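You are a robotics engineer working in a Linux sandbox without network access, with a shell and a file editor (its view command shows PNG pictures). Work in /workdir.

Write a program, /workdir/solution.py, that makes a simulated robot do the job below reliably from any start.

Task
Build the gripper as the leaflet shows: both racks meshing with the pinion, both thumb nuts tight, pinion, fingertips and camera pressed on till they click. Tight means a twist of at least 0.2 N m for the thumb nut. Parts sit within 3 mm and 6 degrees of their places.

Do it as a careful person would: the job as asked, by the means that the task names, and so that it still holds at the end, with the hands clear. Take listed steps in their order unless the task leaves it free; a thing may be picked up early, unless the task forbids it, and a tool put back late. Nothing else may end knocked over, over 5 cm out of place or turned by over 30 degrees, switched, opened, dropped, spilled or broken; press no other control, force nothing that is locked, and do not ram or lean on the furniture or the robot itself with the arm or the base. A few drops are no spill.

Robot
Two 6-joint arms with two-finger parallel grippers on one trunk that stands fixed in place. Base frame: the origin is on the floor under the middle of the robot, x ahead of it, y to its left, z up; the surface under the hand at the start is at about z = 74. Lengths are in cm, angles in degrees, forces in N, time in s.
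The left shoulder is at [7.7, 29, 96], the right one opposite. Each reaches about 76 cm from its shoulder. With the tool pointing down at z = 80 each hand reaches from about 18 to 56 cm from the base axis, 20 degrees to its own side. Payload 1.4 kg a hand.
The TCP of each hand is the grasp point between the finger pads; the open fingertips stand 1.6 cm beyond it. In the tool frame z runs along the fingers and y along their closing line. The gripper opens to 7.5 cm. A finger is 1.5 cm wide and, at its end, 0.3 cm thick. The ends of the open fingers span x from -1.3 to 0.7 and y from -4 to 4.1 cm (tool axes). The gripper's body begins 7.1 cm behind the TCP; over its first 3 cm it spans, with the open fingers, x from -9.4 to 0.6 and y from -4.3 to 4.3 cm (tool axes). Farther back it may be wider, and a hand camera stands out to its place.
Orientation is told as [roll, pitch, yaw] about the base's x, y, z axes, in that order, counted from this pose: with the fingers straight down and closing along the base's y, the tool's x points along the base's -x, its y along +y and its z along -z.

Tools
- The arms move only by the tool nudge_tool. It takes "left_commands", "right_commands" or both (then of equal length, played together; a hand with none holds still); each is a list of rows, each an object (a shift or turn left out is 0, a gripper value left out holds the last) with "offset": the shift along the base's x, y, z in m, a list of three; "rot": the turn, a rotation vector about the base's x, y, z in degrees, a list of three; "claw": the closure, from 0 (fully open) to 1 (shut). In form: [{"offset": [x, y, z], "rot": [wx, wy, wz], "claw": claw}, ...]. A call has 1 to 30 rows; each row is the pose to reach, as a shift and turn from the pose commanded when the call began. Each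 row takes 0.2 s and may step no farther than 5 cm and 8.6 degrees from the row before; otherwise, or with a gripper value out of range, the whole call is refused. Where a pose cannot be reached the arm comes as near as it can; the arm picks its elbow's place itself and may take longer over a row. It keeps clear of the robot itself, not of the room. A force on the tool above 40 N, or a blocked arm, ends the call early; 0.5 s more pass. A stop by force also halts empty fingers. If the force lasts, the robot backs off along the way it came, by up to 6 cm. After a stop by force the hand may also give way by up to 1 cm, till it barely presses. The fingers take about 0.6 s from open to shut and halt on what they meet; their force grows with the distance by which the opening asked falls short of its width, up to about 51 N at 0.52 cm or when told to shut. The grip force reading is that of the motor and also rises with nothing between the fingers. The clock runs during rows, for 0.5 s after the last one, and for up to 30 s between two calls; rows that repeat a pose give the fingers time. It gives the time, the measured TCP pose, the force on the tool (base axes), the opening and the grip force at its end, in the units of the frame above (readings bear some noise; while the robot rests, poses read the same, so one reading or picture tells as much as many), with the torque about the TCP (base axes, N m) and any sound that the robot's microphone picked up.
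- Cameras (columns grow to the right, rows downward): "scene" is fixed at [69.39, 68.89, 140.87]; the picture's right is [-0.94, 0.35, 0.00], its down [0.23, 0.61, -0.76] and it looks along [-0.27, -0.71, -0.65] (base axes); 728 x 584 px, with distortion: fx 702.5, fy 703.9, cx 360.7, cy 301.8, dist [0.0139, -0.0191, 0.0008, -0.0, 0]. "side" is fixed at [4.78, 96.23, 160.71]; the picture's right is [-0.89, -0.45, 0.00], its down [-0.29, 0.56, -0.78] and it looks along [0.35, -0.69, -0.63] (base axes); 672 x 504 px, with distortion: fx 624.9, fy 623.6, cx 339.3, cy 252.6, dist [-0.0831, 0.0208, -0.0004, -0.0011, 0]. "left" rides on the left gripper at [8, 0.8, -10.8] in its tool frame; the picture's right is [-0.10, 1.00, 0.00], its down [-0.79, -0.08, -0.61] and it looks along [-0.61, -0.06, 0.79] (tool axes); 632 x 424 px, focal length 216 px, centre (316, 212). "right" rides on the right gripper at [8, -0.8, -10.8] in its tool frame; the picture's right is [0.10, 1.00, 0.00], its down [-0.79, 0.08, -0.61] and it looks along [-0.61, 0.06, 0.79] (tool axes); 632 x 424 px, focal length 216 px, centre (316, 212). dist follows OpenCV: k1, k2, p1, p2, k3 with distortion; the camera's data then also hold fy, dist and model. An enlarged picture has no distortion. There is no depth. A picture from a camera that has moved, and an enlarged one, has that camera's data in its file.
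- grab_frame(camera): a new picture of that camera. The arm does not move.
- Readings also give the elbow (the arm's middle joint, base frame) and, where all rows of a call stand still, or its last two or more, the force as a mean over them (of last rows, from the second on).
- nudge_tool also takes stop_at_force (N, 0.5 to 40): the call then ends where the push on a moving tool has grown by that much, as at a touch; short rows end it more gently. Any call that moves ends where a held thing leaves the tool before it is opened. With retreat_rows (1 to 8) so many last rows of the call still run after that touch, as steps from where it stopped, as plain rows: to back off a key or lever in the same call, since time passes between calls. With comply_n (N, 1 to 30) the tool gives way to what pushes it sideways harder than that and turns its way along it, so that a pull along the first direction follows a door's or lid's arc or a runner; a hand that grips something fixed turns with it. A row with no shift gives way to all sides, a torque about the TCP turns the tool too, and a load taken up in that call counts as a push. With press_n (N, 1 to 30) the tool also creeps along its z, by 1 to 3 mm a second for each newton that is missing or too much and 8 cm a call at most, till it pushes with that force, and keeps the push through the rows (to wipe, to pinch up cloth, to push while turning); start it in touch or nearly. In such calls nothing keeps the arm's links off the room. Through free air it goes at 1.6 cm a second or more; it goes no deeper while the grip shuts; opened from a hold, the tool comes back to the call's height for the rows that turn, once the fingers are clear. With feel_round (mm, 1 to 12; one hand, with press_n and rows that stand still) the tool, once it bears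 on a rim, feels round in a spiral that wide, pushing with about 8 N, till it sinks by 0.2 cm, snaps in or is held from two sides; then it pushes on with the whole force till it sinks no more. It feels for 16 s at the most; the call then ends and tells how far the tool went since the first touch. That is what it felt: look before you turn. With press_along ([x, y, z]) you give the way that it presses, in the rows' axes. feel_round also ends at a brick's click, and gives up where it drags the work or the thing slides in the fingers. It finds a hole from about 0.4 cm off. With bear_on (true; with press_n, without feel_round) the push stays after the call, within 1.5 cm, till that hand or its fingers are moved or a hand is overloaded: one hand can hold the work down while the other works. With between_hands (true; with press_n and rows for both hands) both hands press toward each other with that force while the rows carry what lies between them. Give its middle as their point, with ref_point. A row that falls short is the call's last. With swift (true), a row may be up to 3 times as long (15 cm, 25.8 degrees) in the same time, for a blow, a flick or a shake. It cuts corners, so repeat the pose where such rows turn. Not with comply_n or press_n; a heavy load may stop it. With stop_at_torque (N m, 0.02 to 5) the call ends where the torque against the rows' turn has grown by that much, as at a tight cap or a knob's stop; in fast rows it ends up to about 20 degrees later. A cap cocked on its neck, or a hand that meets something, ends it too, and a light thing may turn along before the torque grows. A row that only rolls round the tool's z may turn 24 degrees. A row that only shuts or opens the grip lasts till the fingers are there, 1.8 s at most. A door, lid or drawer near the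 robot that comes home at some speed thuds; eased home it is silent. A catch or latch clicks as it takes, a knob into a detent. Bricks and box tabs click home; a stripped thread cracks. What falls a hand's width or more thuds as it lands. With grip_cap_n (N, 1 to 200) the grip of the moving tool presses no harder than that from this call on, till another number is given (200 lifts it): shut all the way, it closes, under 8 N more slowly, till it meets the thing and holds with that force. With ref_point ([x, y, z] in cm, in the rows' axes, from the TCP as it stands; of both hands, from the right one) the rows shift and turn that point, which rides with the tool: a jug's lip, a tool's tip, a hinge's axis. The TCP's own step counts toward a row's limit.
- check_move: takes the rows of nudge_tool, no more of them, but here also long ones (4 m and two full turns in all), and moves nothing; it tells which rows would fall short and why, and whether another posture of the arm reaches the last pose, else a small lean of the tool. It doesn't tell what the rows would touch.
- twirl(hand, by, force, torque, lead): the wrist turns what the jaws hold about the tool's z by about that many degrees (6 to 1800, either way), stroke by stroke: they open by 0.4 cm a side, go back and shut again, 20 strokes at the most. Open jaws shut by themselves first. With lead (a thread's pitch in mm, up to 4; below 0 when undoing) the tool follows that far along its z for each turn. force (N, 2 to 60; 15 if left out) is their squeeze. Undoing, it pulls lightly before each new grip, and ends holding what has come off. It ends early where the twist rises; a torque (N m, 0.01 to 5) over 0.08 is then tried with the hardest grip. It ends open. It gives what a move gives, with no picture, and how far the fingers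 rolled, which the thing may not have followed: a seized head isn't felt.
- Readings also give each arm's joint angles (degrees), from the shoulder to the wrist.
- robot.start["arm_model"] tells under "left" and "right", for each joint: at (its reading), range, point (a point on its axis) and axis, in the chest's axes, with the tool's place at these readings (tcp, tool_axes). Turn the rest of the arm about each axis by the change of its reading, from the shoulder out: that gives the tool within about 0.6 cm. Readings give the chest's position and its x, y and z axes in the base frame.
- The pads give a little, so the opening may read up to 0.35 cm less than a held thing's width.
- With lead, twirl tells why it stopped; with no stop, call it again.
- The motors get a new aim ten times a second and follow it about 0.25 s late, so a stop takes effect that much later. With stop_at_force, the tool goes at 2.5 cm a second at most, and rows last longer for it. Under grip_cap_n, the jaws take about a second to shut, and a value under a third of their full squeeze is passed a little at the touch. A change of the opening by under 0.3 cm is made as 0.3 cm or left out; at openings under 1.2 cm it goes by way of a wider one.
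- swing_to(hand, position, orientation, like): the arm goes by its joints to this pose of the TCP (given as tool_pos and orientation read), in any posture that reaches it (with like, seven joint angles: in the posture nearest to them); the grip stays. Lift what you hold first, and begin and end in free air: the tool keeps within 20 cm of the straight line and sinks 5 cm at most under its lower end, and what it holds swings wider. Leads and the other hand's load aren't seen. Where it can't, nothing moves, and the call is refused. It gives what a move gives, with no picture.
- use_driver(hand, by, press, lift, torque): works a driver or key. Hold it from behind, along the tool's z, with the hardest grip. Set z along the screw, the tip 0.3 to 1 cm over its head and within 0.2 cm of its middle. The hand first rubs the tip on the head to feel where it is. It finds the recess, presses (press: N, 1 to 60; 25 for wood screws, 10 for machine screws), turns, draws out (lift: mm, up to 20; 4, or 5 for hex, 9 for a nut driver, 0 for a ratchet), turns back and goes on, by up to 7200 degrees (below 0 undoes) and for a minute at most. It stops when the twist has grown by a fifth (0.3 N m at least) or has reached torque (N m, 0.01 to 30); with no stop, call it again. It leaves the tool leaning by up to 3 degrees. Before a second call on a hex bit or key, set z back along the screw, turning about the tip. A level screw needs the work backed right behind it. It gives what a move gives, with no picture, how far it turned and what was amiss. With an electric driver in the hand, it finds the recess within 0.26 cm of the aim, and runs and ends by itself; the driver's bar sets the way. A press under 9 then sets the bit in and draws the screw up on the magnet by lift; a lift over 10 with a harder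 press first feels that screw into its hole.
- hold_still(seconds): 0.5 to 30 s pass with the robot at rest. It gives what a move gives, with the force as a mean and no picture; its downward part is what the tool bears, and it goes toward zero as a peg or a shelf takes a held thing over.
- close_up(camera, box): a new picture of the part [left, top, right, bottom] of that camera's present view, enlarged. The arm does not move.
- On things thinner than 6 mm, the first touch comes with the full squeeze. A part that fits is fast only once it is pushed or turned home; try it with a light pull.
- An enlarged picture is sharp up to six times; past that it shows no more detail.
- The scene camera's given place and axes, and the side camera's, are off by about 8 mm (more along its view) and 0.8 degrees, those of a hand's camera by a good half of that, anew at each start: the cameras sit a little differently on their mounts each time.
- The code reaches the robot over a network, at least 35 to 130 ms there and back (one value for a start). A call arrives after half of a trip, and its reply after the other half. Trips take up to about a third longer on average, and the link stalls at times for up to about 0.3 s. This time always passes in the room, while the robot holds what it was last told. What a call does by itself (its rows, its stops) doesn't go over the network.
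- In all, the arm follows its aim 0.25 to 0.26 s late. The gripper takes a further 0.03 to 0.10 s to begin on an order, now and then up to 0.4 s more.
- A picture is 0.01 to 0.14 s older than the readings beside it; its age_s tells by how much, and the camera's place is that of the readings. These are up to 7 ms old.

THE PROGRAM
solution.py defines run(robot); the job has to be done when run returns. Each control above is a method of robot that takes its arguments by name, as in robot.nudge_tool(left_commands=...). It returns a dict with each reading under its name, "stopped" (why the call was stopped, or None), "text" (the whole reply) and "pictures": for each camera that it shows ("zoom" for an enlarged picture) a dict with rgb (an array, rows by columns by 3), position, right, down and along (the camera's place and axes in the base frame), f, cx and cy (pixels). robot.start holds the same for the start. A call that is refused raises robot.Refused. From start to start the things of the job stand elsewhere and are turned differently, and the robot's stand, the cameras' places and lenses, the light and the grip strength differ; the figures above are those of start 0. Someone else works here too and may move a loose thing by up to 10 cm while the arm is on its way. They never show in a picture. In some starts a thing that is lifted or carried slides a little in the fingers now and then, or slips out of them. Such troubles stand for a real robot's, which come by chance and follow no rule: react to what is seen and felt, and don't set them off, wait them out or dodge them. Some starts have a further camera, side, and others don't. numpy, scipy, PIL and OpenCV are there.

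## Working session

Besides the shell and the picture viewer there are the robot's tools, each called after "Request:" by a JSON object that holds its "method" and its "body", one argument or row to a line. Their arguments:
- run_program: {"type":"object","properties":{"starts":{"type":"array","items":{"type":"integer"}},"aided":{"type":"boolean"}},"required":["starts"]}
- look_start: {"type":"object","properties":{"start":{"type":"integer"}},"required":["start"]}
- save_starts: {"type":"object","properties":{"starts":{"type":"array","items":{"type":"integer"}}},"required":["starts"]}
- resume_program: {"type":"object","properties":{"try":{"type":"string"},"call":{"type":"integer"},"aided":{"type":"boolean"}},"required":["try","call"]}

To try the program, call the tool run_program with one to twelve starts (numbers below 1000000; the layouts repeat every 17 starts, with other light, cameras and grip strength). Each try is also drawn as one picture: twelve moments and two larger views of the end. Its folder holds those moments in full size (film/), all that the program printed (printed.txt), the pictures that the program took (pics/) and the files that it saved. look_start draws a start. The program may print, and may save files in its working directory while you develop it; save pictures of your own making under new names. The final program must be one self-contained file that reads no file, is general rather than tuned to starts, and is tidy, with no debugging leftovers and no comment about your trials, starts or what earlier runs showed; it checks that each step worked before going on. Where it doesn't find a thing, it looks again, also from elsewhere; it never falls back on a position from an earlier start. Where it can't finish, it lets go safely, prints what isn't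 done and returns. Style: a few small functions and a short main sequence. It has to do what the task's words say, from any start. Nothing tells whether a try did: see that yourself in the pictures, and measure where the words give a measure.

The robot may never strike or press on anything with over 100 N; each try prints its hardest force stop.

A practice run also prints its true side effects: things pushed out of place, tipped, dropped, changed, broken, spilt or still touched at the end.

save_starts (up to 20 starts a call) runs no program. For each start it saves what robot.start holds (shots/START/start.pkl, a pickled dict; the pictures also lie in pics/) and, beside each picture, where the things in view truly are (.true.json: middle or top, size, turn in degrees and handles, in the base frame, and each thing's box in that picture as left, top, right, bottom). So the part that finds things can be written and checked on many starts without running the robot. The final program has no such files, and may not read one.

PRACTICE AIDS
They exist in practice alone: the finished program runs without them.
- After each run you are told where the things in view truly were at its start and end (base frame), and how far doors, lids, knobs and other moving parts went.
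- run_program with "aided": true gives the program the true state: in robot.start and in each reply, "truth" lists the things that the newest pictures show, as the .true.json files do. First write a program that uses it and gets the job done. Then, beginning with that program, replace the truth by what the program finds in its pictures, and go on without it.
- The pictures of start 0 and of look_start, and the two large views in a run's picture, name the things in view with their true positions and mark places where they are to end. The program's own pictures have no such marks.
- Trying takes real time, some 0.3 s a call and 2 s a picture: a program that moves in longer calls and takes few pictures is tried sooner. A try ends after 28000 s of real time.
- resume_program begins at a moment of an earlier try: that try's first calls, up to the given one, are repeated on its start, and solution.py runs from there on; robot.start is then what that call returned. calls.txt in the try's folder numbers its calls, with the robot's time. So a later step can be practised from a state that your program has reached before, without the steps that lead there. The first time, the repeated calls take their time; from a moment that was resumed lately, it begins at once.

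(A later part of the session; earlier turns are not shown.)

Request:
{"method": "run_program", "body": {
  "starts": [2,4,10,11]
}}

```text
start 2: the program ran to its end; ended at 314 s after 118 calls; force stops 0; side effects: none; picture: runs/032_start2/film.png
truly, at the start (base frame, cm): gripper body middle [42.4, 6.4, 77.8], turned 95.0 degrees; servo middle [19.2, 18.3, 76.2], turned -134.0 degrees; ball bearing middle [31.4, 20.1, 75.5], turned -87.0 degrees; cover plate middle [37.6, -13.4, 75.7], turned 21.0 degrees; gear rack middle [37.7, 26.6, 76.4], turned -72.0 degrees; black spacer middle [22.4, -8.3, 75.1], turned -41.0 degrees; gripper finger middle [28.2, 4.6, 77.0], turned -169.0 degrees; gear rack middle [27.2, 15.8, 76.4], turned -179.0 degrees; black spacer middle [44.2, 32.2, 75.1], turned -70.0 degrees; gripper finger middle [35.1, -30.2, 77.0], turned 83.0 degrees; brass pinion middle [37.1, 16.9, 74.9], turned 140.0 degrees; thumb nut middle [22.5, 8.3, 74.6], turned 122.0 degrees; rubber fingertip middle [51.4, -12.7, 74.7], turned -119.0 degrees; thumb nut middle [28.3, -1.3, 74.6], turned -4.0 degrees; rubber fingertip middle [17.6, -4.4, 74.7], turned -50.0 degrees; wrist camera middle [50.6, -4.8, 74.8], turned -73.0 degrees
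truly, at the end (base frame, cm): gripper body middle [42.4, 6.4, 77.8], turned 95.0 degrees; servo middle [19.2, 18.3, 76.2], turned -134.0 degrees; ball bearing middle [31.4, 20.1, 75.5], turned -87.0 degrees; cover plate middle [37.6, -13.4, 75.7], turned 21.0 degrees; gear rack middle [37.7, 26.6, 76.4], turned -72.0 degrees; black spacer middle [22.4, -8.3, 75.1], turned -41.0 degrees; gripper finger middle [28.2, 4.6, 77.0], turned -169.0 degrees; gear rack middle [27.2, 15.8, 76.4], turned -179.0 degrees; black spacer middle [44.2, 32.2, 75.1], turned -70.0 degrees; gripper finger middle [35.1, -30.2, 77.0], turned 83.0 degrees; brass pinion middle [37.1, 16.9, 74.9], turned 140.0 degrees; thumb nut middle [22.5, 8.3, 74.6], turned 122.0 degrees; rubber fingertip middle [51.4, -12.7, 74.7], turned -119.0 degrees; thumb nut middle [28.3, -1.3, 74.6], turned -4.0 degrees; rubber fingertip middle [17.6, -4.4, 74.7], turned -50.0 degrees; wrist camera middle [50.6, -4.8, 74.8], turned -73.0 degrees
real 93 114 05:48:15 [3.0 0.8 0.0 mm|0.0 0.0 0.9]

start 4: the program ran to its end; ended at 207 s after 99 calls; force stops 0; side effects: none; picture: runs/032_start4/film.png
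truly, at the start (base frame, cm): gripper body middle [41.0, 16.2, 77.8], turned 5.0 degrees; servo middle [46.1, 36.2, 76.2], turned -102.0 degrees; ball bearing middle [33.6, 28.0, 75.5], turned -115.0 degrees; cover plate middle [48.5, -5.4, 75.7], turned -29.0 degrees; gear rack middle [58.9, 11.3, 76.4], turned -71.0 degrees; black spacer middle [58.6, 18.8, 75.1], turned 150.0 degrees; gripper finger middle [29.0, 20.8, 77.0], turned -106.0 degrees; gear rack middle [45.3, 28.5, 76.4], turned -71.0 degrees; black spacer middle [49.7, 43.8, 75.1], turned 62.0 degrees; gripper finger middle [42.0, -18.9, 77.0], turned 40.0 degrees; brass pinion middle [64.0, 23.8, 74.9], turned 134.0 degrees; thumb nut middle [38.0, 8.4, 74.6], turned -108.0 degrees; rubber fingertip middle [52.7, -15.7, 74.7], turned 125.0 degrees; thumb nut middle [61.3, 0.4, 74.6], turned 75.0 degrees; rubber fingertip middle [64.0, -13.8, 74.7], turned -177.0 degrees; wrist camera middle [34.7, -0.6, 74.8], turned 37.0 degrees
truly, at the end (base frame, cm): gripper body middle [41.0, 16.2, 77.8], turned 5.0 degrees; servo middle [46.1, 36.2, 76.2], turned -102.0 degrees; ball bearing middle [33.6, 28.0, 75.5], turned -115.0 degrees; cover plate middle [48.5, -5.4, 75.7], turned -29.0 degrees; gear rack middle [58.9, 11.3, 76.4], turned -71.0 degrees; black spacer middle [58.6, 18.8, 75.1], turned 150.0 degrees; gripper finger middle [29.0, 20.8, 77.0], turned -106.0 degrees; gear rack middle [45.3, 28.5, 76.4], turned -71.0 degrees; black spacer middle [49.7, 43.8, 75.1], turned 62.0 degrees; gripper finger middle [42.0, -18.9, 77.0], turned 40.0 degrees; brass pinion middle [64.0, 23.8, 74.9], turned 134.0 degrees; thumb nut middle [38.0, 8.4, 74.6], turned -108.0 degrees; rubber fingertip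 middle [52.7, -15.7, 74.7], turned 125.0 degrees; thumb nut middle [61.3, 0.4, 74.6], turned 75.0 degrees; rubber fingertip middle [64.0, -13.8, 74.7], turned -177.0 degrees; wrist camera middle [34.7, -0.6, 74.8], turned 37.0 degrees
real 89 65 05:47:24 [4.2 2.0 0.0 mm|0.0 0.0 -0.1]

start 10: the program ran to its end; ended at 298 s after 114 calls; force stops 0; side effects: none; picture: runs/032_start10/film.png
truly, at the start (base frame, cm): gripper body middle [32.2, 25.4, 77.8], turned -71.0 degrees; servo middle [50.2, 50.8, 76.2], turned -139.0 degrees; ball bearing middle [22.8, 31.1, 75.5], turned -110.0 degrees; cover plate middle [40.3, 3.6, 75.7], turned 6.0 degrees; gear rack middle [28.6, 49.4, 76.4], turned 83.0 degrees; black spacer middle [24.1, 57.7, 75.1], turned -144.0 degrees; gripper finger middle [57.6, 2.7, 77.0], turned -30.0 degrees; gear rack middle [48.4, 31.2, 76.4], turned 40.0 degrees; black spacer middle [17.5, 16.0, 75.1], turned -112.0 degrees; gripper finger middle [29.5, 4.5, 77.0], turned 173.0 degrees; brass pinion middle [22.4, 11.6, 74.9], turned 79.0 degrees; thumb nut middle [38.7, 14.8, 74.6], turned 175.0 degrees; rubber fingertip middle [20.3, -1.3, 74.7], turned 109.0 degrees; thumb nut middle [55.1, -2.6, 74.6], turned 112.0 degrees; rubber fingertip middle [24.6, -4.1, 74.7], turned -149.0 degrees; wrist camera middle [46.1, 41.3, 74.8], turned 98.0 degrees
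truly, at the end (base frame, cm): gripper body middle [32.2, 25.4, 77.8], turned -71.0 degrees; servo middle [50.2, 50.8, 76.2], turned -139.0 degrees; ball bearing middle [22.8, 31.1, 75.5], turned -110.0 degrees; cover plate middle [40.3, 3.6, 75.7], turned 6.0 degrees; gear rack middle [28.6, 49.4, 76.4], turned 83.0 degrees; black spacer middle [24.1, 57.7, 75.1], turned -144.0 degrees; gripper finger middle [57.6, 2.7, 77.0], turned -30.0 degrees; gear rack middle [48.4, 31.2, 76.4], turned 40.0 degrees; black spacer middle [17.5, 16.0, 75.1], turned -112.0 degrees; gripper finger middle [29.5, 4.5, 77.0], turned 173.0 degrees; brass pinion middle [22.4, 11.6, 74.9], turned 79.0 degrees; thumb nut middle [38.7, 14.8, 74.6], turned 175.0 degrees; rubber fingertip middle [20.3, -1.3, 74.7], turned 109.0 degrees; thumb nut middle [55.1, -2.6, 74.6], turned 112.0 degrees; rubber fingertip middle [24.6, -4.1, 74.7], turned -149.0 degrees; wrist camera middle [46.1, 41.3, 74.8], turned 98.0 degrees
real 98 100 05:48:05 [2.4 -14.6 0.0 mm|0.0 0.0 -3.2]

start 11: the program ran to its end; ended at 183 s after 92 calls; force stops 0; side effects: none; picture: runs/032_start11/film.png
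truly, at the start (base frame, cm): gripper body middle [60.9, 4.2, 77.8], turned 1.0 degrees; servo middle [67.4, -5.6, 76.2], turned -29.0 degrees; ball bearing middle [50.0, 13.0, 75.5], turned -61.0 degrees; cover plate middle [52.6, -15.1, 75.7], turned 35.0 degrees; gear rack middle [35.8, 13.9, 76.4], turned 40.0 degrees; black spacer middle [50.0, 17.9, 75.1], turned 148.0 degrees; gripper finger middle [40.7, -35.9, 77.0], turned -144.0 degrees; gear rack middle [52.0, 30.3, 76.4], turned 16.0 degrees; black spacer middle [36.7, 26.6, 75.1], turned 67.0 degrees; gripper finger middle [67.4, -24.3, 77.0], turned -116.0 degrees; brass pinion middle [45.4, 7.3, 74.9], turned 170.0 degrees; thumb nut middle [62.9, -41.4, 74.6], turned 105.0 degrees; rubber fingertip middle [45.0, -28.4, 74.7], turned -149.0 degrees; thumb nut middle [32.3, -15.3, 74.6], turned 88.0 degrees; rubber fingertip middle [48.3, 2.4, 74.7], turned -108.0 degrees; wrist camera middle [40.4, -9.9, 74.8], turned -3.0 degrees
truly, at the end (base frame, cm): gripper body middle [60.9, 4.2, 77.8], turned 1.0 degrees; servo middle [67.4, -5.6, 76.2], turned -29.0 degrees; ball bearing middle [50.0, 13.0, 75.5], turned -61.0 degrees; cover plate middle [52.6, -15.1, 75.7], turned 35.0 degrees; gear rack middle [35.8, 13.9, 76.4], turned 40.0 degrees; black spacer middle [50.0, 17.9, 75.1], turned 148.0 degrees; gripper finger middle [40.7, -35.9, 77.0], turned -144.0 degrees; gear rack middle [52.0, 30.3, 76.4], turned 16.0 degrees; black spacer middle [36.7, 26.6, 75.1], turned 67.0 degrees; gripper finger middle [67.4, -24.3, 77.0], turned -116.0 degrees; brass pinion middle [45.4, 7.3, 74.9], turned 170.0 degrees; thumb nut middle [62.9, -41.4, 74.6], turned 105.0 degrees; rubber fingertip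 middle [45.0, -28.4, 74.7], turned -149.0 degrees; thumb nut middle [32.3, -15.3, 74.6], turned 88.0 degrees; rubber fingertip middle [48.3, 2.4, 74.7], turned -108.0 degrees; wrist camera middle [40.4, -9.9, 74.8], turned -3.0 degrees
no view servo [67.47 -6.38 76.17]
no view finger [ 67.49 -25.08  77.  ]
real 83 57 05:47:07 [0.8 -7.9 0.0 mm|0.0 0.0 0.1]
```

```bash
awk 'NR%3==1' /tmp/mon.txt
```

```text
05:44:06 0 0.00 0.02 0.00 1/127 3976
05:44:51 12 0.00 0.02 0.00 2/143 4026
05:45:36 12 0.22 0.07 0.02 1/143 4044
05:46:21 12 0.49 0.17 0.05 3/143 4062
05:47:06 12 0.23 0.14 0.05 2/143 4081
05:47:51 6 0.16 0.14 0.05 1/136 4119
```

Request:
{"method": "run_program", "body": {
  "starts": [0,1,3,5,6,8,9,10,12,13,14,15]
}}

```text
start 0: the program ran to its end; ended at 224 s after 100 calls; force stops 0; side effects: none; picture: runs/033_start0/film.png
truly, at the start (base frame, cm): gripper body middle [48.7, 13.7, 77.8], turned -6.0 degrees; servo middle [28.4, 26.9, 76.2], turned 175.0 degrees; ball bearing middle [43.9, 23.8, 75.5], turned -61.0 degrees; cover plate middle [42.3, -5.3, 75.7], turned 12.0 degrees; gear rack middle [62.2, 8.8, 76.4], turned 173.0 degrees; black spacer middle [62.6, 23.7, 75.1], turned 83.0 degrees; gripper finger middle [44.4, -17.9, 77.0], turned 67.0 degrees; gear rack middle [38.5, 37.7, 76.4], turned 85.0 degrees; black spacer middle [48.1, 28.9, 75.1], turned -94.0 degrees; gripper finger middle [56.6, -5.5, 77.0], turned 88.0 degrees; brass pinion middle [32.0, 0.2, 74.9], turned -159.0 degrees; thumb nut middle [34.0, 10.2, 74.6], turned -147.0 degrees; rubber fingertip middle [37.3, -14.3, 74.7], turned -119.0 degrees; thumb nut middle [63.0, -6.6, 74.6], turned 66.0 degrees; rubber fingertip middle [47.9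, -31.1, 74.7], turned -46.0 degrees; wrist camera middle [38.3, 20.7, 74.8], turned 76.0 degrees
truly, at the end (base frame, cm): gripper body middle [48.7, 13.7, 77.8], turned -6.0 degrees; servo middle [28.4, 26.9, 76.2], turned 175.0 degrees; ball bearing middle [43.9, 23.8, 75.5], turned -61.0 degrees; cover plate middle [42.3, -5.3, 75.7], turned 12.0 degrees; gear rack middle [62.2, 8.8, 76.4], turned 173.0 degrees; black spacer middle [62.6, 23.7, 75.1], turned 83.0 degrees; gripper finger middle [44.4, -17.9, 77.0], turned 67.0 degrees; gear rack middle [38.5, 37.7, 76.4], turned 85.0 degrees; black spacer middle [48.1, 28.9, 75.1], turned -94.0 degrees; gripper finger middle [56.6, -5.5, 77.0], turned 88.0 degrees; brass pinion middle [32.0, 0.2, 74.9], turned -159.0 degrees; thumb nut middle [34.0, 10.2, 74.6], turned -147.0 degrees; rubber fingertip middle [37.3, -14.3, 74.7], turned -119.0 degrees; thumb nut middle [63.0, -6.6, 74.6], turned 66.0 degrees; rubber fingertip middle [47.9, -31.1, 74.7], turned -46.0 degrees; wrist camera middle [38.3, 20.7, 74.8], turned 76.0 degrees
real 101 91 [0.86, 0.88, 0.85, 0.84, 0.87, 0.87, 0.9, 0.87, 0.86, 0.88, 0.86, 0.87, 0.84, 0.86] [-0.1 -12.9 0.0 mm|0.0 0.0 -2.3]

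start 1: the program ran to its end; ended at 220 s after 99 calls; force stops 0; side effects: none; picture: runs/033_start1/film.png
truly, at the start (base frame, cm): gripper body middle [42.8, 17.0, 77.8], turned -23.0 degrees; servo middle [57.5, 26.6, 76.2], turned -172.0 degrees; ball bearing middle [39.0, 35.4, 75.5], turned -63.0 degrees; cover plate middle [44.3, 2.2, 75.7], turned 10.0 degrees; gear rack middle [52.0, 33.6, 76.4], turned -144.0 degrees; black spacer middle [31.4, 4.0, 75.1], turned -82.0 degrees; gripper finger middle [50.6, -13.6, 77.0], turned -89.0 degrees; gear rack middle [27.7, 25.5, 76.4], turned -65.0 degrees; black spacer middle [53.9, 45.4, 75.1], turned -179.0 degrees; gripper finger middle [56.6, 11.3, 77.0], turned -57.0 degrees; brass pinion middle [49.5, 42.4, 74.9], turned -126.0 degrees; thumb nut middle [51.6, -8.4, 74.6], turned 66.0 degrees; rubber fingertip middle [40.1, -6.1, 74.7], turned -31.0 degrees; thumb nut middle [32.1, 18.8, 74.6], turned 87.0 degrees; rubber fingertip middle [62.5, -4.7, 74.7], turned -56.0 degrees; wrist camera middle [58.5, 35.1, 74.8], turned 56.0 degrees
truly, at the end (base frame, cm): gripper body middle [42.8, 17.0, 77.8], turned -23.0 degrees; servo middle [57.5, 26.6, 76.2], turned -172.0 degrees; ball bearing middle [39.0, 35.4, 75.5], turned -63.0 degrees; cover plate middle [44.3, 2.2, 75.7], turned 10.0 degrees; gear rack middle [52.0, 33.6, 76.4], turned -144.0 degrees; black spacer middle [31.4, 4.0, 75.1], turned -82.0 degrees; gripper finger middle [50.6, -13.6, 77.0], turned -89.0 degrees; gear rack middle [27.7, 25.5, 76.4], turned -65.0 degrees; black spacer middle [53.9, 45.4, 75.1], turned -179.0 degrees; gripper finger middle [56.6, 11.3, 77.0], turned -57.0 degrees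; brass pinion middle [49.5, 42.4, 74.9], turned -126.0 degrees; thumb nut middle [51.6, -8.4, 74.6], turned 66.0 degrees; rubber fingertip middle [40.1, -6.1, 74.7], turned -31.0 degrees; thumb nut middle [32.1, 18.8, 74.6], turned 87.0 degrees; rubber fingertip middle [62.5, -4.7, 74.7], turned -56.0 degrees; wrist camera middle [58.5, 35.1, 74.8], turned 56.0 degrees
real 104 82 [0.83, 0.83, 0.73, 0.81, 0.83, 0.76, 0.85, 0.86, 0.88, 0.85, 0.84, 0.74, 0.82, 0.84] [-10.0 2.7 0.0 mm|0.0 0.0 0.3]

start 3: the program ran to its end; ended at 225 s after 99 calls; force stops 0; side effects: none; picture: runs/033_start3/film.png
truly, at the start (base frame, cm): gripper body middle [29.1, -3.1, 77.8], turned -94.0 degrees; servo middle [23.4, 22.1, 76.2], turned -11.0 degrees; ball bearing middle [37.3, 13.3, 75.5], turned -68.0 degrees; cover plate middle [42.1, -6.7, 75.7], turned 34.0 degrees; gear rack middle [42.4, 21.3, 76.4], turned -175.0 degrees; black spacer middle [56.1, 12.2, 75.1], turned 57.0 degrees; gripper finger middle [56.9, -6.6, 77.0], turned -38.0 degrees; gear rack middle [46.6, 4.9, 76.4], turned -59.0 degrees; black spacer middle [39.8, 7.1, 75.1], turned -128.0 degrees; gripper finger middle [23.3, -21.5, 77.0], turned -14.0 degrees; brass pinion middle [21.3, 4.4, 74.9], turned -50.0 degrees; thumb nut middle [35.4, -23.9, 74.6], turned -3.0 degrees; rubber fingertip middle [55.6, -21.0, 74.7], turned -36.0 degrees; thumb nut middle [22.5, 14.2, 74.6], turned -106.0 degrees; rubber fingertip middle [35.6, -16.3, 74.7], turned -98.0 degrees; wrist camera middle [35.2, 18.9, 74.8], turned 2.0 degrees
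truly, at the end (base frame, cm): gripper body middle [29.1, -3.1, 77.8], turned -94.0 degrees; servo middle [23.4, 22.1, 76.2], turned -11.0 degrees; ball bearing middle [37.3, 13.3, 75.5], turned -68.0 degrees; cover plate middle [42.1, -6.7, 75.7], turned 34.0 degrees; gear rack middle [42.4, 21.3, 76.4], turned -175.0 degrees; black spacer middle [56.1, 12.2, 75.1], turned 57.0 degrees; gripper finger middle [56.9, -6.6, 77.0], turned -38.0 degrees; gear rack middle [46.6, 4.9, 76.4], turned -59.0 degrees; black spacer middle [39.8, 7.1, 75.1], turned -128.0 degrees; gripper finger middle [23.3, -21.5, 77.0], turned -14.0 degrees; brass pinion middle [21.3, 4.4, 74.9], turned -50.0 degrees; thumb nut middle [35.4, -23.9, 74.6], turned -3.0 degrees; rubber fingertip middle [55.6, -21.0, 74.7], turned -36.0 degrees; thumb nut middle [22.5, 14.2, 74.6], turned -106.0 degrees; rubber fingertip middle [35.6, -16.3, 74.7], turned -98.0 degrees; wrist camera middle [35.2, 18.9, 74.8], turned 2.0 degrees
real 104 78 [0.86, 0.82, 0.79, 0.81, 0.86, 0.85, 0.84, 0.87, 0.88, 0.88, 0.84, 0.76, 0.83, 0.86] [1.1 -5.7 0.0 mm|0.0 0.0 -1.1]

start 5: the program ran to its end; ended at 204 s after 98 calls; force stops 0; side effects: none; picture: runs/033_start5/film.png
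truly, at the start (base frame, cm): gripper body middle [28.7, 16.3, 77.8], turned -86.0 degrees; servo middle [32.6, 47.7, 76.2], turned -83.0 degrees; ball bearing middle [38.1, 27.1, 75.5], turned -87.0 degrees; cover plate middle [56.8, -0.8, 75.7], turned -5.0 degrees; gear rack middle [46.9, 33.5, 76.4], turned 83.0 degrees; black spacer middle [45.8, 10.5, 75.1], turned 36.0 degrees; gripper finger middle [56.9, 9.7, 77.0], turned 92.0 degrees; gear rack middle [45.5, 19.7, 76.4], turned 113.0 degrees; black spacer middle [53.0, 42.5, 75.1], turned -85.0 degrees; gripper finger middle [56.1, -17.1, 77.0], turned -91.0 degrees; brass pinion middle [38.3, 14.6, 74.9], turned -28.0 degrees; thumb nut middle [46.8, -21.6, 74.6], turned 170.0 degrees; rubber fingertip middle [48.3, -14.2, 74.7], turned -67.0 degrees; thumb nut middle [38.5, -4.9, 74.6], turned 93.0 degrees; rubber fingertip middle [45.2, -8.2, 74.7], turned -147.0 degrees; wrist camera middle [63.5, 30.7, 74.8], turned -96.0 degrees
truly, at the end (base frame, cm): gripper body middle [28.7, 16.3, 77.8], turned -86.0 degrees; servo middle [32.6, 47.7, 76.2], turned -83.0 degrees; ball bearing middle [38.1, 27.1, 75.5], turned -87.0 degrees; cover plate middle [56.8, -0.8, 75.7], turned -5.0 degrees; gear rack middle [46.9, 33.5, 76.4], turned 83.0 degrees; black spacer middle [45.8, 10.5, 75.1], turned 36.0 degrees; gripper finger middle [56.9, 9.7, 77.0], turned 92.0 degrees; gear rack middle [45.5, 19.7, 76.4], turned 113.0 degrees; black spacer middle [53.0, 42.5, 75.1], turned -85.0 degrees; gripper finger middle [56.1, -17.1, 77.0], turned -91.0 degrees; brass pinion middle [38.3, 14.6, 74.9], turned -28.0 degrees; thumb nut middle [46.8, -21.6, 74.6], turned 170.0 degrees; rubber fingertip middle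 [48.3, -14.2, 74.7], turned -67.0 degrees; thumb nut middle [38.5, -4.9, 74.6], turned 93.0 degrees; rubber fingertip middle [45.2, -8.2, 74.7], turned -147.0 degrees; wrist camera middle [63.5, 30.7, 74.8], turned -96.0 degrees
real 95 82 [0.85, 0.82, 0.84, 0.76, 0.87, 0.87, 0.86, 0.86, 0.85, 0.85, 0.86, 0.86, 0.87, 0.77] [-8.5 -11.8 0.0 mm|0.0 0.0 -1.1]

start 6: the program ran to its end; ended at 248 s after 105 calls; force stops 0; side effects: none; picture: runs/033_start6/film.png
truly, at the start (base frame, cm): gripper body middle [30.3, 6.5, 77.8], turned -85.0 degrees; servo middle [53.1, 33.3, 76.2], turned 71.0 degrees; ball bearing middle [38.5, 24.9, 75.5], turned -118.0 degrees; cover plate middle [44.7, -6.8, 75.7], turned 13.0 degrees; gear rack middle [47.5, 19.6, 76.4], turned -37.0 degrees; black spacer middle [50.6, 2.4, 75.1], turned 103.0 degrees; gripper finger middle [60.2, -19.5, 77.0], turned 18.0 degrees; gear rack middle [68.9, 34.1, 76.4], turned -20.0 degrees; black spacer middle [36.3, 16.3, 75.1], turned -167.0 degrees; gripper finger middle [60.6, -1.9, 77.0], turned -30.0 degrees; brass pinion middle [59.9, 17.9, 74.9], turned 100.0 degrees; thumb nut middle [37.4, -17.3, 74.6], turned -134.0 degrees; rubber fingertip middle [27.0, -12.4, 74.7], turned -116.0 degrees; thumb nut middle [64.0, 4.0, 74.6], turned -122.0 degrees; rubber fingertip middle [53.4, 6.5, 74.7], turned 9.0 degrees; wrist camera middle [44.3, 44.6, 74.8], turned 19.0 degrees
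truly, at the end (base frame, cm): gripper body middle [30.3, 6.5, 77.8], turned -85.0 degrees; servo middle [53.1, 33.3, 76.2], turned 71.0 degrees; ball bearing middle [38.5, 24.9, 75.5], turned -118.0 degrees; cover plate middle [44.7, -6.8, 75.7], turned 13.0 degrees; gear rack middle [47.5, 19.6, 76.4], turned -37.0 degrees; black spacer middle [50.6, 2.4, 75.1], turned 103.0 degrees; gripper finger middle [60.2, -19.5, 77.0], turned 18.0 degrees; gear rack middle [68.9, 34.1, 76.4], turned -20.0 degrees; black spacer middle [36.3, 16.3, 75.1], turned -167.0 degrees; gripper finger middle [60.6, -1.9, 77.0], turned -30.0 degrees; brass pinion middle [59.9, 17.9, 74.9], turned 100.0 degrees; thumb nut middle [37.4, -17.3, 74.6], turned -134.0 degrees; rubber fingertip middle [27.0, -12.4, 74.7], turned -116.0 degrees; thumb nut middle [64.0, 4.0, 74.6], turned -122.0 degrees; rubber fingertip middle [53.4, 6.5, 74.7], turned 9.0 degrees; wrist camera middle [44.3, 44.6, 74.8], turned 19.0 degrees
no view rack [68.14 34.48 76.41]
real 101 95 [0.87, 0.85, 0.75, 0.86, 0.83, 0.88, 0.86, 0.87, 0.86, 0.84, 0.85, 0.83, 0.86, 0.83] [-2.6 0.9 0.0 mm|0.0 0.0 0.7]

start 8: the program crashed; ended at 65 s after 29 calls; force stops 0; side effects: none; picture: runs/033_start8/film.png
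truly, at the start (base frame, cm): gripper body middle [37.3, 6.3, 77.8], turned 4.0 degrees; servo middle [27.2, 42.0, 76.2], turned -148.0 degrees; ball bearing middle [36.4, 27.1, 75.5], turned -89.0 degrees; cover plate middle [34.9, -5.3, 75.7], turned -28.0 degrees; gear rack middle [44.6, 34.1, 76.4], turned 119.0 degrees; black spacer middle [43.9, 28.3, 75.1], turned 85.0 degrees; gripper finger middle [49.1, 19.6, 77.0], turned 173.0 degrees; gear rack middle [30.6, 17.2, 76.4], turned -115.0 degrees; black spacer middle [59.5, 41.2, 75.1], turned 173.0 degrees; gripper finger middle [31.1, -16.3, 77.0], turned -160.0 degrees; brass pinion middle [44.2, 20.6, 74.9], turned -44.0 degrees; thumb nut middle [49.9, -26.1, 74.6], turned 84.0 degrees; rubber fingertip middle [34.8, -27.2, 74.7], turned -103.0 degrees; thumb nut middle [53.1, -8.0, 74.6], turned 50.0 degrees; rubber fingertip middle [47.8, -13.4, 74.7], turned 111.0 degrees; wrist camera middle [38.6, 17.4, 74.8], turned 110.0 degrees
truly, at the end (base frame, cm): gripper body middle [37.3, 6.3, 77.8], turned 4.0 degrees; servo middle [27.2, 42.0, 76.2], turned -148.0 degrees; ball bearing middle [36.4, 27.1, 75.5], turned -89.0 degrees; cover plate middle [34.9, -5.3, 75.7], turned -28.0 degrees; gear rack middle [44.6, 34.1, 76.4], turned 119.0 degrees; black spacer middle [43.9, 28.3, 75.1], turned 85.0 degrees; gripper finger middle [49.1, 19.6, 77.0], turned 173.0 degrees; gear rack middle [30.6, 17.2, 76.4], turned -115.0 degrees; black spacer middle [59.5, 41.2, 75.1], turned 173.0 degrees; gripper finger middle [31.1, -16.3, 77.0], turned -160.0 degrees; brass pinion middle [44.2, 20.6, 74.9], turned -44.0 degrees; thumb nut middle [49.9, -26.1, 74.6], turned 84.0 degrees; rubber fingertip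 middle [34.8, -27.2, 74.7], turned -103.0 degrees; thumb nut middle [53.1, -8.0, 74.6], turned 50.0 degrees; rubber fingertip middle [47.8, -13.4, 74.7], turned 111.0 degrees; wrist camera middle [38.6, 17.4, 74.8], turned 110.0 degrees
Traceback (most recent call last):
  File "solution.py", line 29, in run
    calibrate(tb,arms[::-1],cover);D=cover.T@inv(T0)
    ~~~~~~~~~^^^^^^^^^^^^^^^^^^^^^
  File "/workdir/dev/main.py", line 797, in calibrate
    table.travel(arm, arm.tool(q))
    ~~~~~~~~~~~~^^^^^^^^^^^^^^^^^^
  File "/workdir/dev/main.py", line 739, in travel
    arm.follow(path)
    ~~~~~~~~~~^^^^^^
  File "/workdir/dev/main.py", line 545, in follow
    self.play([path[0] + lead[0], *(path[1:] + lead), path[-1] + lead[-1], path[-1]], pace, **options)
    ~~~~~~~~~^^^^^^^^^^^^^^^^^^^^^^^^^^^^^^^^^^^^^^^^^^^^^^^^^^^^^^^^^^^^^^^^^^^^^^^^^^^^^^^^^^^^^^^^^
  File "/workdir/dev/main.py", line 522, in play
    self.anchor()
    ~~~~~~~~~~~^^
  File "/workdir/dev/main.py", line 533, in anchor
    self.read(self.robot.swing_to(hand=self.side, position=self.aim[:3, 3].tolist(), orientation=angles.tolist()))
              ~~~~~~~~~~~~~~~~~~~^^^^^^^^^^^^^^^^^^^^^^^^^^^^^^^^^^^^^^^^^^^^^^^^^^^^^^^^^^^^^^^^^^^^^^^^^^^^^^^^
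  File "/workdir/dev/hook.py", line 49, in g
    s.n+=1;r=f(**a);s.last=r;s.pics+=k in('close_up','grab_frame')
             ~^^^^^
Refused: it found no way there; nothing moved

start 9: the program ran to its end; ended at 223 s after 101 calls; force stops 0; side effects: none; picture: runs/033_start9/film.png
truly, at the start (base frame, cm): gripper body middle [45.5, 14.4, 77.8], turned -66.0 degrees; servo middle [55.7, 9.8, 76.2], turned 82.0 degrees; ball bearing middle [28.3, 25.4, 75.5], turned -97.0 degrees; cover plate middle [50.8, -3.9, 75.7], turned 11.0 degrees; gear rack middle [59.8, 44.0, 76.4], turned -14.0 degrees; black spacer middle [49.9, 40.7, 75.1], turned 94.0 degrees; gripper finger middle [52.8, -12.9, 77.0], turned -50.0 degrees; gear rack middle [34.8, 43.3, 76.4], turned -109.0 degrees; black spacer middle [43.6, 25.1, 75.1], turned 40.0 degrees; gripper finger middle [63.6, 8.4, 77.0], turned 155.0 degrees; brass pinion middle [29.9, 37.5, 74.9], turned 115.0 degrees; thumb nut middle [39.2, -21.8, 74.6], turned 129.0 degrees; rubber fingertip middle [34.2, 29.1, 74.7], turned -159.0 degrees; thumb nut middle [35.7, 22.8, 74.6], turned -27.0 degrees; rubber fingertip middle [32.9, 1.7, 74.7], turned -91.0 degrees; wrist camera middle [49.4, 36.1, 74.8], turned 179.0 degrees
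truly, at the end (base frame, cm): gripper body middle [45.5, 14.4, 77.8], turned -66.0 degrees; servo middle [55.7, 9.8, 76.2], turned 82.0 degrees; ball bearing middle [28.3, 25.4, 75.5], turned -97.0 degrees; cover plate middle [50.8, -3.9, 75.7], turned 11.0 degrees; gear rack middle [59.8, 44.0, 76.4], turned -14.0 degrees; black spacer middle [49.9, 40.7, 75.1], turned 94.0 degrees; gripper finger middle [52.8, -12.9, 77.0], turned -50.0 degrees; gear rack middle [34.8, 43.3, 76.4], turned -109.0 degrees; black spacer middle [43.6, 25.1, 75.1], turned 40.0 degrees; gripper finger middle [63.6, 8.4, 77.0], turned 155.0 degrees; brass pinion middle [29.9, 37.5, 74.9], turned 115.0 degrees; thumb nut middle [39.2, -21.8, 74.6], turned 129.0 degrees; rubber fingertip middle [34.2, 29.1, 74.7], turned -159.0 degrees; thumb nut middle [35.7, 22.8, 74.6], turned -27.0 degrees; rubber fingertip middle [32.9, 1.7, 74.7], turned -91.0 degrees; wrist camera middle [49.4, 36.1, 74.8], turned 179.0 degrees
real 102 89 [0.8, 0.85, 0.85, 0.88, 0.85, 0.86, 0.86, 0.86, 0.86, 0.84, 0.85, 0.74, 0.86, 0.87] [-2.1 3.3 0.0 mm|0.0 0.0 0.7]

start 10: the program ran to its end; ended at 297 s after 114 calls; force stops 0; side effects: none; picture: runs/033_start10/film.png
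truly, at the start (base frame, cm): gripper body middle [32.2, 25.4, 77.8], turned -71.0 degrees; servo middle [50.2, 50.8, 76.2], turned -139.0 degrees; ball bearing middle [22.8, 31.1, 75.5], turned -110.0 degrees; cover plate middle [40.3, 3.6, 75.7], turned 6.0 degrees; gear rack middle [28.6, 49.4, 76.4], turned 83.0 degrees; black spacer middle [24.1, 57.7, 75.1], turned -144.0 degrees; gripper finger middle [57.6, 2.7, 77.0], turned -30.0 degrees; gear rack middle [48.4, 31.2, 76.4], turned 40.0 degrees; black spacer middle [17.5, 16.0, 75.1], turned -112.0 degrees; gripper finger middle [29.5, 4.5, 77.0], turned 173.0 degrees; brass pinion middle [22.4, 11.6, 74.9], turned 79.0 degrees; thumb nut middle [38.7, 14.8, 74.6], turned 175.0 degrees; rubber fingertip middle [20.3, -1.3, 74.7], turned 109.0 degrees; thumb nut middle [55.1, -2.6, 74.6], turned 112.0 degrees; rubber fingertip middle [24.6, -4.1, 74.7], turned -149.0 degrees; wrist camera middle [46.1, 41.3, 74.8], turned 98.0 degrees
truly, at the end (base frame, cm): gripper body middle [32.2, 25.4, 77.8], turned -71.0 degrees; servo middle [50.2, 50.8, 76.2], turned -139.0 degrees; ball bearing middle [22.8, 31.1, 75.5], turned -110.0 degrees; cover plate middle [40.3, 3.6, 75.7], turned 6.0 degrees; gear rack middle [28.6, 49.4, 76.4], turned 83.0 degrees; black spacer middle [24.1, 57.7, 75.1], turned -144.0 degrees; gripper finger middle [57.6, 2.7, 77.0], turned -30.0 degrees; gear rack middle [48.4, 31.2, 76.4], turned 40.0 degrees; black spacer middle [17.5, 16.0, 75.1], turned -112.0 degrees; gripper finger middle [29.5, 4.5, 77.0], turned 173.0 degrees; brass pinion middle [22.4, 11.6, 74.9], turned 79.0 degrees; thumb nut middle [38.7, 14.8, 74.6], turned 175.0 degrees; rubber fingertip middle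 [20.3, -1.3, 74.7], turned 109.0 degrees; thumb nut middle [55.1, -2.6, 74.6], turned 112.0 degrees; rubber fingertip middle [24.6, -4.1, 74.7], turned -149.0 degrees; wrist camera middle [46.1, 41.3, 74.8], turned 98.0 degrees
real 106 127 [0.85, 0.86, 0.85, 0.82, 0.84, 0.87, 0.83, 0.83, 0.88, 0.73, 0.83, 0.89, 0.75, 0.79] [2.7 -14.7 0.0 mm|0.0 0.0 -3.2]

start 12: the program ran to its end; ended at 228 s after 103 calls; force stops 0; side effects: none; picture: runs/033_start12/film.png
truly, at the start (base frame, cm): gripper body middle [47.0, 14.3, 77.8], turned -103.0 degrees; servo middle [50.1, 2.9, 76.2], turned 3.0 degrees; ball bearing middle [51.3, 26.4, 75.5], turned -129.0 degrees; cover plate middle [43.2, -4.7, 75.7], turned 15.0 degrees; gear rack middle [63.5, 27.2, 76.4], turned -146.0 degrees; black spacer middle [45.6, 26.7, 75.1], turned -96.0 degrees; gripper finger middle [60.4, -16.2, 77.0], turned -115.0 degrees; gear rack middle [52.7, 41.1, 76.4], turned 88.0 degrees; black spacer middle [64.3, 38.0, 75.1], turned -102.0 degrees; gripper finger middle [57.0, 9.1, 77.0], turned 75.0 degrees; brass pinion middle [34.8, 35.4, 74.9], turned -8.0 degrees; thumb nut middle [54.3, -4.9, 74.6], turned -159.0 degrees; rubber fingertip middle [29.7, -14.6, 74.7], turned 62.0 degrees; thumb nut middle [38.1, 19.7, 74.6], turned -83.0 degrees; rubber fingertip middle [61.9, -24.5, 74.7], turned -132.0 degrees; wrist camera middle [29.1, 16.7, 74.8], turned 65.0 degrees
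truly, at the end (base frame, cm): gripper body middle [47.0, 14.3, 77.8], turned -103.0 degrees; servo middle [50.1, 2.9, 76.2], turned 3.0 degrees; ball bearing middle [51.3, 26.4, 75.5], turned -129.0 degrees; cover plate middle [43.2, -4.7, 75.7], turned 15.0 degrees; gear rack middle [63.5, 27.2, 76.4], turned -146.0 degrees; black spacer middle [45.6, 26.7, 75.1], turned -96.0 degrees; gripper finger middle [60.4, -16.2, 77.0], turned -115.0 degrees; gear rack middle [52.7, 41.1, 76.4], turned 88.0 degrees; black spacer middle [64.3, 38.0, 75.1], turned -102.0 degrees; gripper finger middle [57.0, 9.1, 77.0], turned 75.0 degrees; brass pinion middle [34.8, 35.4, 74.9], turned -8.0 degrees; thumb nut middle [54.3, -4.9, 74.6], turned -159.0 degrees; rubber fingertip middle [29.7, -14.6, 74.7], turned 62.0 degrees; thumb nut middle [38.1, 19.7, 74.6], turned -83.0 degrees; rubber fingertip middle [61.9, -24.5, 74.7], turned -132.0 degrees; wrist camera middle [29.1, 16.7, 74.8], turned 65.0 degrees
real 108 93 [0.87, 0.84, 0.86, 0.86, 0.87, 0.88, 0.86, 0.87, 0.85, 0.86, 0.86, 0.85, 0.86, 0.85] [-12.8 12.1 0.0 mm|0.0 0.0 1.4]

start 13: the program ran to its end; ended at 223 s after 101 calls; force stops 0; side effects: none; picture: runs/033_start13/film.png
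truly, at the start (base frame, cm): gripper body middle [53.5, 33.6, 77.8], turned 110.0 degrees; servo middle [25.5, 25.1, 76.2], turned 70.0 degrees; ball bearing middle [39.8, 21.7, 75.5], turned -77.0 degrees; cover plate middle [47.8, -6.3, 75.7], turned -31.0 degrees; gear rack middle [46.2, 15.4, 76.4], turned -87.0 degrees; black spacer middle [27.5, 40.2, 75.1], turned 74.0 degrees; gripper finger middle [44.5, -21.5, 77.0], turned -172.0 degrees; gear rack middle [31.2, 29.7, 76.4], turned -94.0 degrees; black spacer middle [34.8, 16.2, 75.1], turned -83.0 degrees; gripper finger middle [36.6, -27.0, 77.0], turned 78.0 degrees; brass pinion middle [48.5, 3.6, 74.9], turned 6.0 degrees; thumb nut middle [31.4, 3.9, 74.6], turned -174.0 degrees; rubber fingertip middle [29.2, -23.2, 74.7], turned 151.0 degrees; thumb nut middle [36.1, 8.0, 74.6], turned 99.0 degrees; rubber fingertip middle [25.6, -9.1, 74.7], turned -152.0 degrees; wrist camera middle [22.0, 4.2, 74.8], turned 40.0 degrees
truly, at the end (base frame, cm): gripper body middle [53.5, 33.6, 77.8], turned 110.0 degrees; servo middle [25.5, 25.1, 76.2], turned 70.0 degrees; ball bearing middle [39.8, 21.7, 75.5], turned -77.0 degrees; cover plate middle [47.8, -6.3, 75.7], turned -31.0 degrees; gear rack middle [46.2, 15.4, 76.4], turned -87.0 degrees; black spacer middle [27.5, 40.2, 75.1], turned 74.0 degrees; gripper finger middle [44.5, -21.5, 77.0], turned -172.0 degrees; gear rack middle [31.2, 29.7, 76.4], turned -94.0 degrees; black spacer middle [34.8, 16.2, 75.1], turned -83.0 degrees; gripper finger middle [36.6, -27.0, 77.0], turned 78.0 degrees; brass pinion middle [48.5, 3.6, 74.9], turned 6.0 degrees; thumb nut middle [31.4, 3.9, 74.6], turned -174.0 degrees; rubber fingertip middle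 [29.2, -23.2, 74.7], turned 151.0 degrees; thumb nut middle [36.1, 8.0, 74.6], turned 99.0 degrees; rubber fingertip middle [25.6, -9.1, 74.7], turned -152.0 degrees; wrist camera middle [22.0, 4.2, 74.8], turned 40.0 degrees
real 100 90 [0.8, 0.7, 0.74, 0.73, 0.82, 0.74, 0.73, 0.86, 0.86, 0.85, 0.81, 0.83, 0.85, 0.82] [5.6 -11.1 0.0 mm|0.0 0.0 -1.9]

start 14: the program ran to its end; ended at 209 s after 96 calls; force stops 0; side effects: none; picture: runs/033_start14/film.png
truly, at the start (base frame, cm): gripper body middle [49.6, 21.1, 77.8], turned -97.0 degrees; servo middle [62.0, 17.7, 76.2], turned 172.0 degrees; ball bearing middle [33.5, 28.3, 75.5], turned -87.0 degrees; cover plate middle [48.7, 8.9, 75.7], turned -1.0 degrees; gear rack middle [58.6, 39.6, 76.4], turned -168.0 degrees; black spacer middle [47.3, 52.2, 75.1], turned 34.0 degrees; gripper finger middle [67.8, -8.8, 77.0], turned 169.0 degrees; gear rack middle [36.4, 43.5, 76.4], turned 22.0 degrees; black spacer middle [36.5, 34.2, 75.1], turned 104.0 degrees; gripper finger middle [55.8, -2.8, 77.0], turned -23.0 degrees; brass pinion middle [41.3, 23.4, 74.9], turned -145.0 degrees; thumb nut middle [32.2, 15.4, 74.6], turned -11.0 degrees; rubber fingertip middle [62.9, 1.7, 74.7], turned -107.0 degrees; thumb nut middle [59.7, 27.3, 74.6], turned -57.0 degrees; rubber fingertip middle [43.6, -15.6, 74.7], turned -33.0 degrees; wrist camera middle [43.1, 47.9, 74.8], turned 57.0 degrees
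truly, at the end (base frame, cm): gripper body middle [49.6, 21.1, 77.8], turned -97.0 degrees; servo middle [62.0, 17.7, 76.2], turned 172.0 degrees; ball bearing middle [33.5, 28.3, 75.5], turned -87.0 degrees; cover plate middle [48.7, 8.9, 75.7], turned -1.0 degrees; gear rack middle [58.6, 39.6, 76.4], turned -168.0 degrees; black spacer middle [47.3, 52.2, 75.1], turned 34.0 degrees; gripper finger middle [67.8, -8.8, 77.0], turned 169.0 degrees; gear rack middle [36.4, 43.5, 76.4], turned 22.0 degrees; black spacer middle [36.5, 34.2, 75.1], turned 104.0 degrees; gripper finger middle [55.8, -2.8, 77.0], turned -23.0 degrees; brass pinion middle [41.3, 23.4, 74.9], turned -145.0 degrees; thumb nut middle [32.2, 15.4, 74.6], turned -11.0 degrees; rubber fingertip middle [62.9, 1.7, 74.7], turned -107.0 degrees; thumb nut middle [59.7, 27.3, 74.6], turned -57.0 degrees; rubber fingertip middle [43.6, -15.6, 74.7], turned -33.0 degrees; wrist camera middle [43.1, 47.9, 74.8], turned 57.0 degrees
no view finger [68.15 -9.69 77.  ]
real 99 79 [0.86, 0.87, 0.84, 0.84, 0.86, 0.86, 0.86, 0.8, 0.85, 0.83, 0.84, 0.81, 0.71, 0.86] [4.8 -7.5 0.0 mm|0.0 0.0 -0.4]

start 15: the program ran to its end; ended at 200 s after 100 calls; force stops 0; side effects: none; picture: runs/033_start15/film.png
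truly, at the start (base frame, cm): gripper body middle [56.9, 15.0, 77.8], turned 0.0 degrees; servo middle [59.2, 23.8, 76.2], turned -37.0 degrees; ball bearing middle [37.8, 31.1, 75.5], turned -107.0 degrees; cover plate middle [62.1, 3.2, 75.7], turned 14.0 degrees; gear rack middle [34.5, 25.0, 76.4], turned -172.0 degrees; black spacer middle [66.2, 30.2, 75.1], turned -98.0 degrees; gripper finger middle [57.5, -21.2, 77.0], turned 57.0 degrees; gear rack middle [47.8, 25.5, 76.4], turned 27.0 degrees; black spacer middle [35.8, 36.2, 75.1], turned -138.0 degrees; gripper finger middle [56.2, -8.3, 77.0], turned 98.0 degrees; brass pinion middle [32.8, 6.3, 74.9], turned 44.0 degrees; thumb nut middle [38.4, 13.3, 74.6], turned 24.0 degrees; rubber fingertip middle [43.1, 0.6, 74.7], turned 102.0 degrees; thumb nut middle [48.2, -9.7, 74.6], turned 166.0 degrees; rubber fingertip middle [49.7, -18.3, 74.7], turned 95.0 degrees; wrist camera middle [44.1, 36.3, 74.8], turned 74.0 degrees
truly, at the end (base frame, cm): gripper body middle [56.9, 15.0, 77.8], turned 0.0 degrees; servo middle [59.2, 23.8, 76.2], turned -37.0 degrees; ball bearing middle [37.8, 31.1, 75.5], turned -107.0 degrees; cover plate middle [62.1, 3.2, 75.7], turned 14.0 degrees; gear rack middle [34.5, 25.0, 76.4], turned -172.0 degrees; black spacer middle [66.2, 30.2, 75.1], turned -98.0 degrees; gripper finger middle [57.5, -21.2, 77.0], turned 57.0 degrees; gear rack middle [47.8, 25.5, 76.4], turned 27.0 degrees; black spacer middle [35.8, 36.2, 75.1], turned -138.0 degrees; gripper finger middle [56.2, -8.3, 77.0], turned 98.0 degrees; brass pinion middle [32.8, 6.3, 74.9], turned 44.0 degrees; thumb nut middle [38.4, 13.3, 74.6], turned 24.0 degrees; rubber fingertip middle [43.1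, 0.6, 74.7], turned 102.0 degrees; thumb nut middle [48.2, -9.7, 74.6], turned 166.0 degrees; rubber fingertip middle [49.7, -18.3, 74.7], turned 95.0 degrees; wrist camera middle [44.1, 36.3, 74.8], turned 74.0 degrees
real 88 75 [0.84, 0.83, 0.84, 0.85, 0.81, 0.86, 0.86, 0.85, 0.84, 0.81, 0.81, 0.83, 0.82, 0.85] [-1.4 -10.1 0.0 mm|0.0 0.0 -1.4]
```

```bash
awk 'NR%3==1' /tmp/mon2.txt
```

```text
05:49:07 0 0.04 0.10 0.04 2/131 4213 286
05:49:52 24 0.39 0.17 0.07 1/163 4322 1009
05:50:38 30 1.09 0.37 0.14 2/171 4383 1323
05:51:23 36 1.88 0.66 0.25 1/179 4444 1644
05:52:08 30 1.50 0.74 0.30 1/172 4507 1519
05:52:53 15 1.11 0.76 0.32 2/154 4572 1013
05:53:38 9 0.79 0.73 0.33 1/143 4662 747
```

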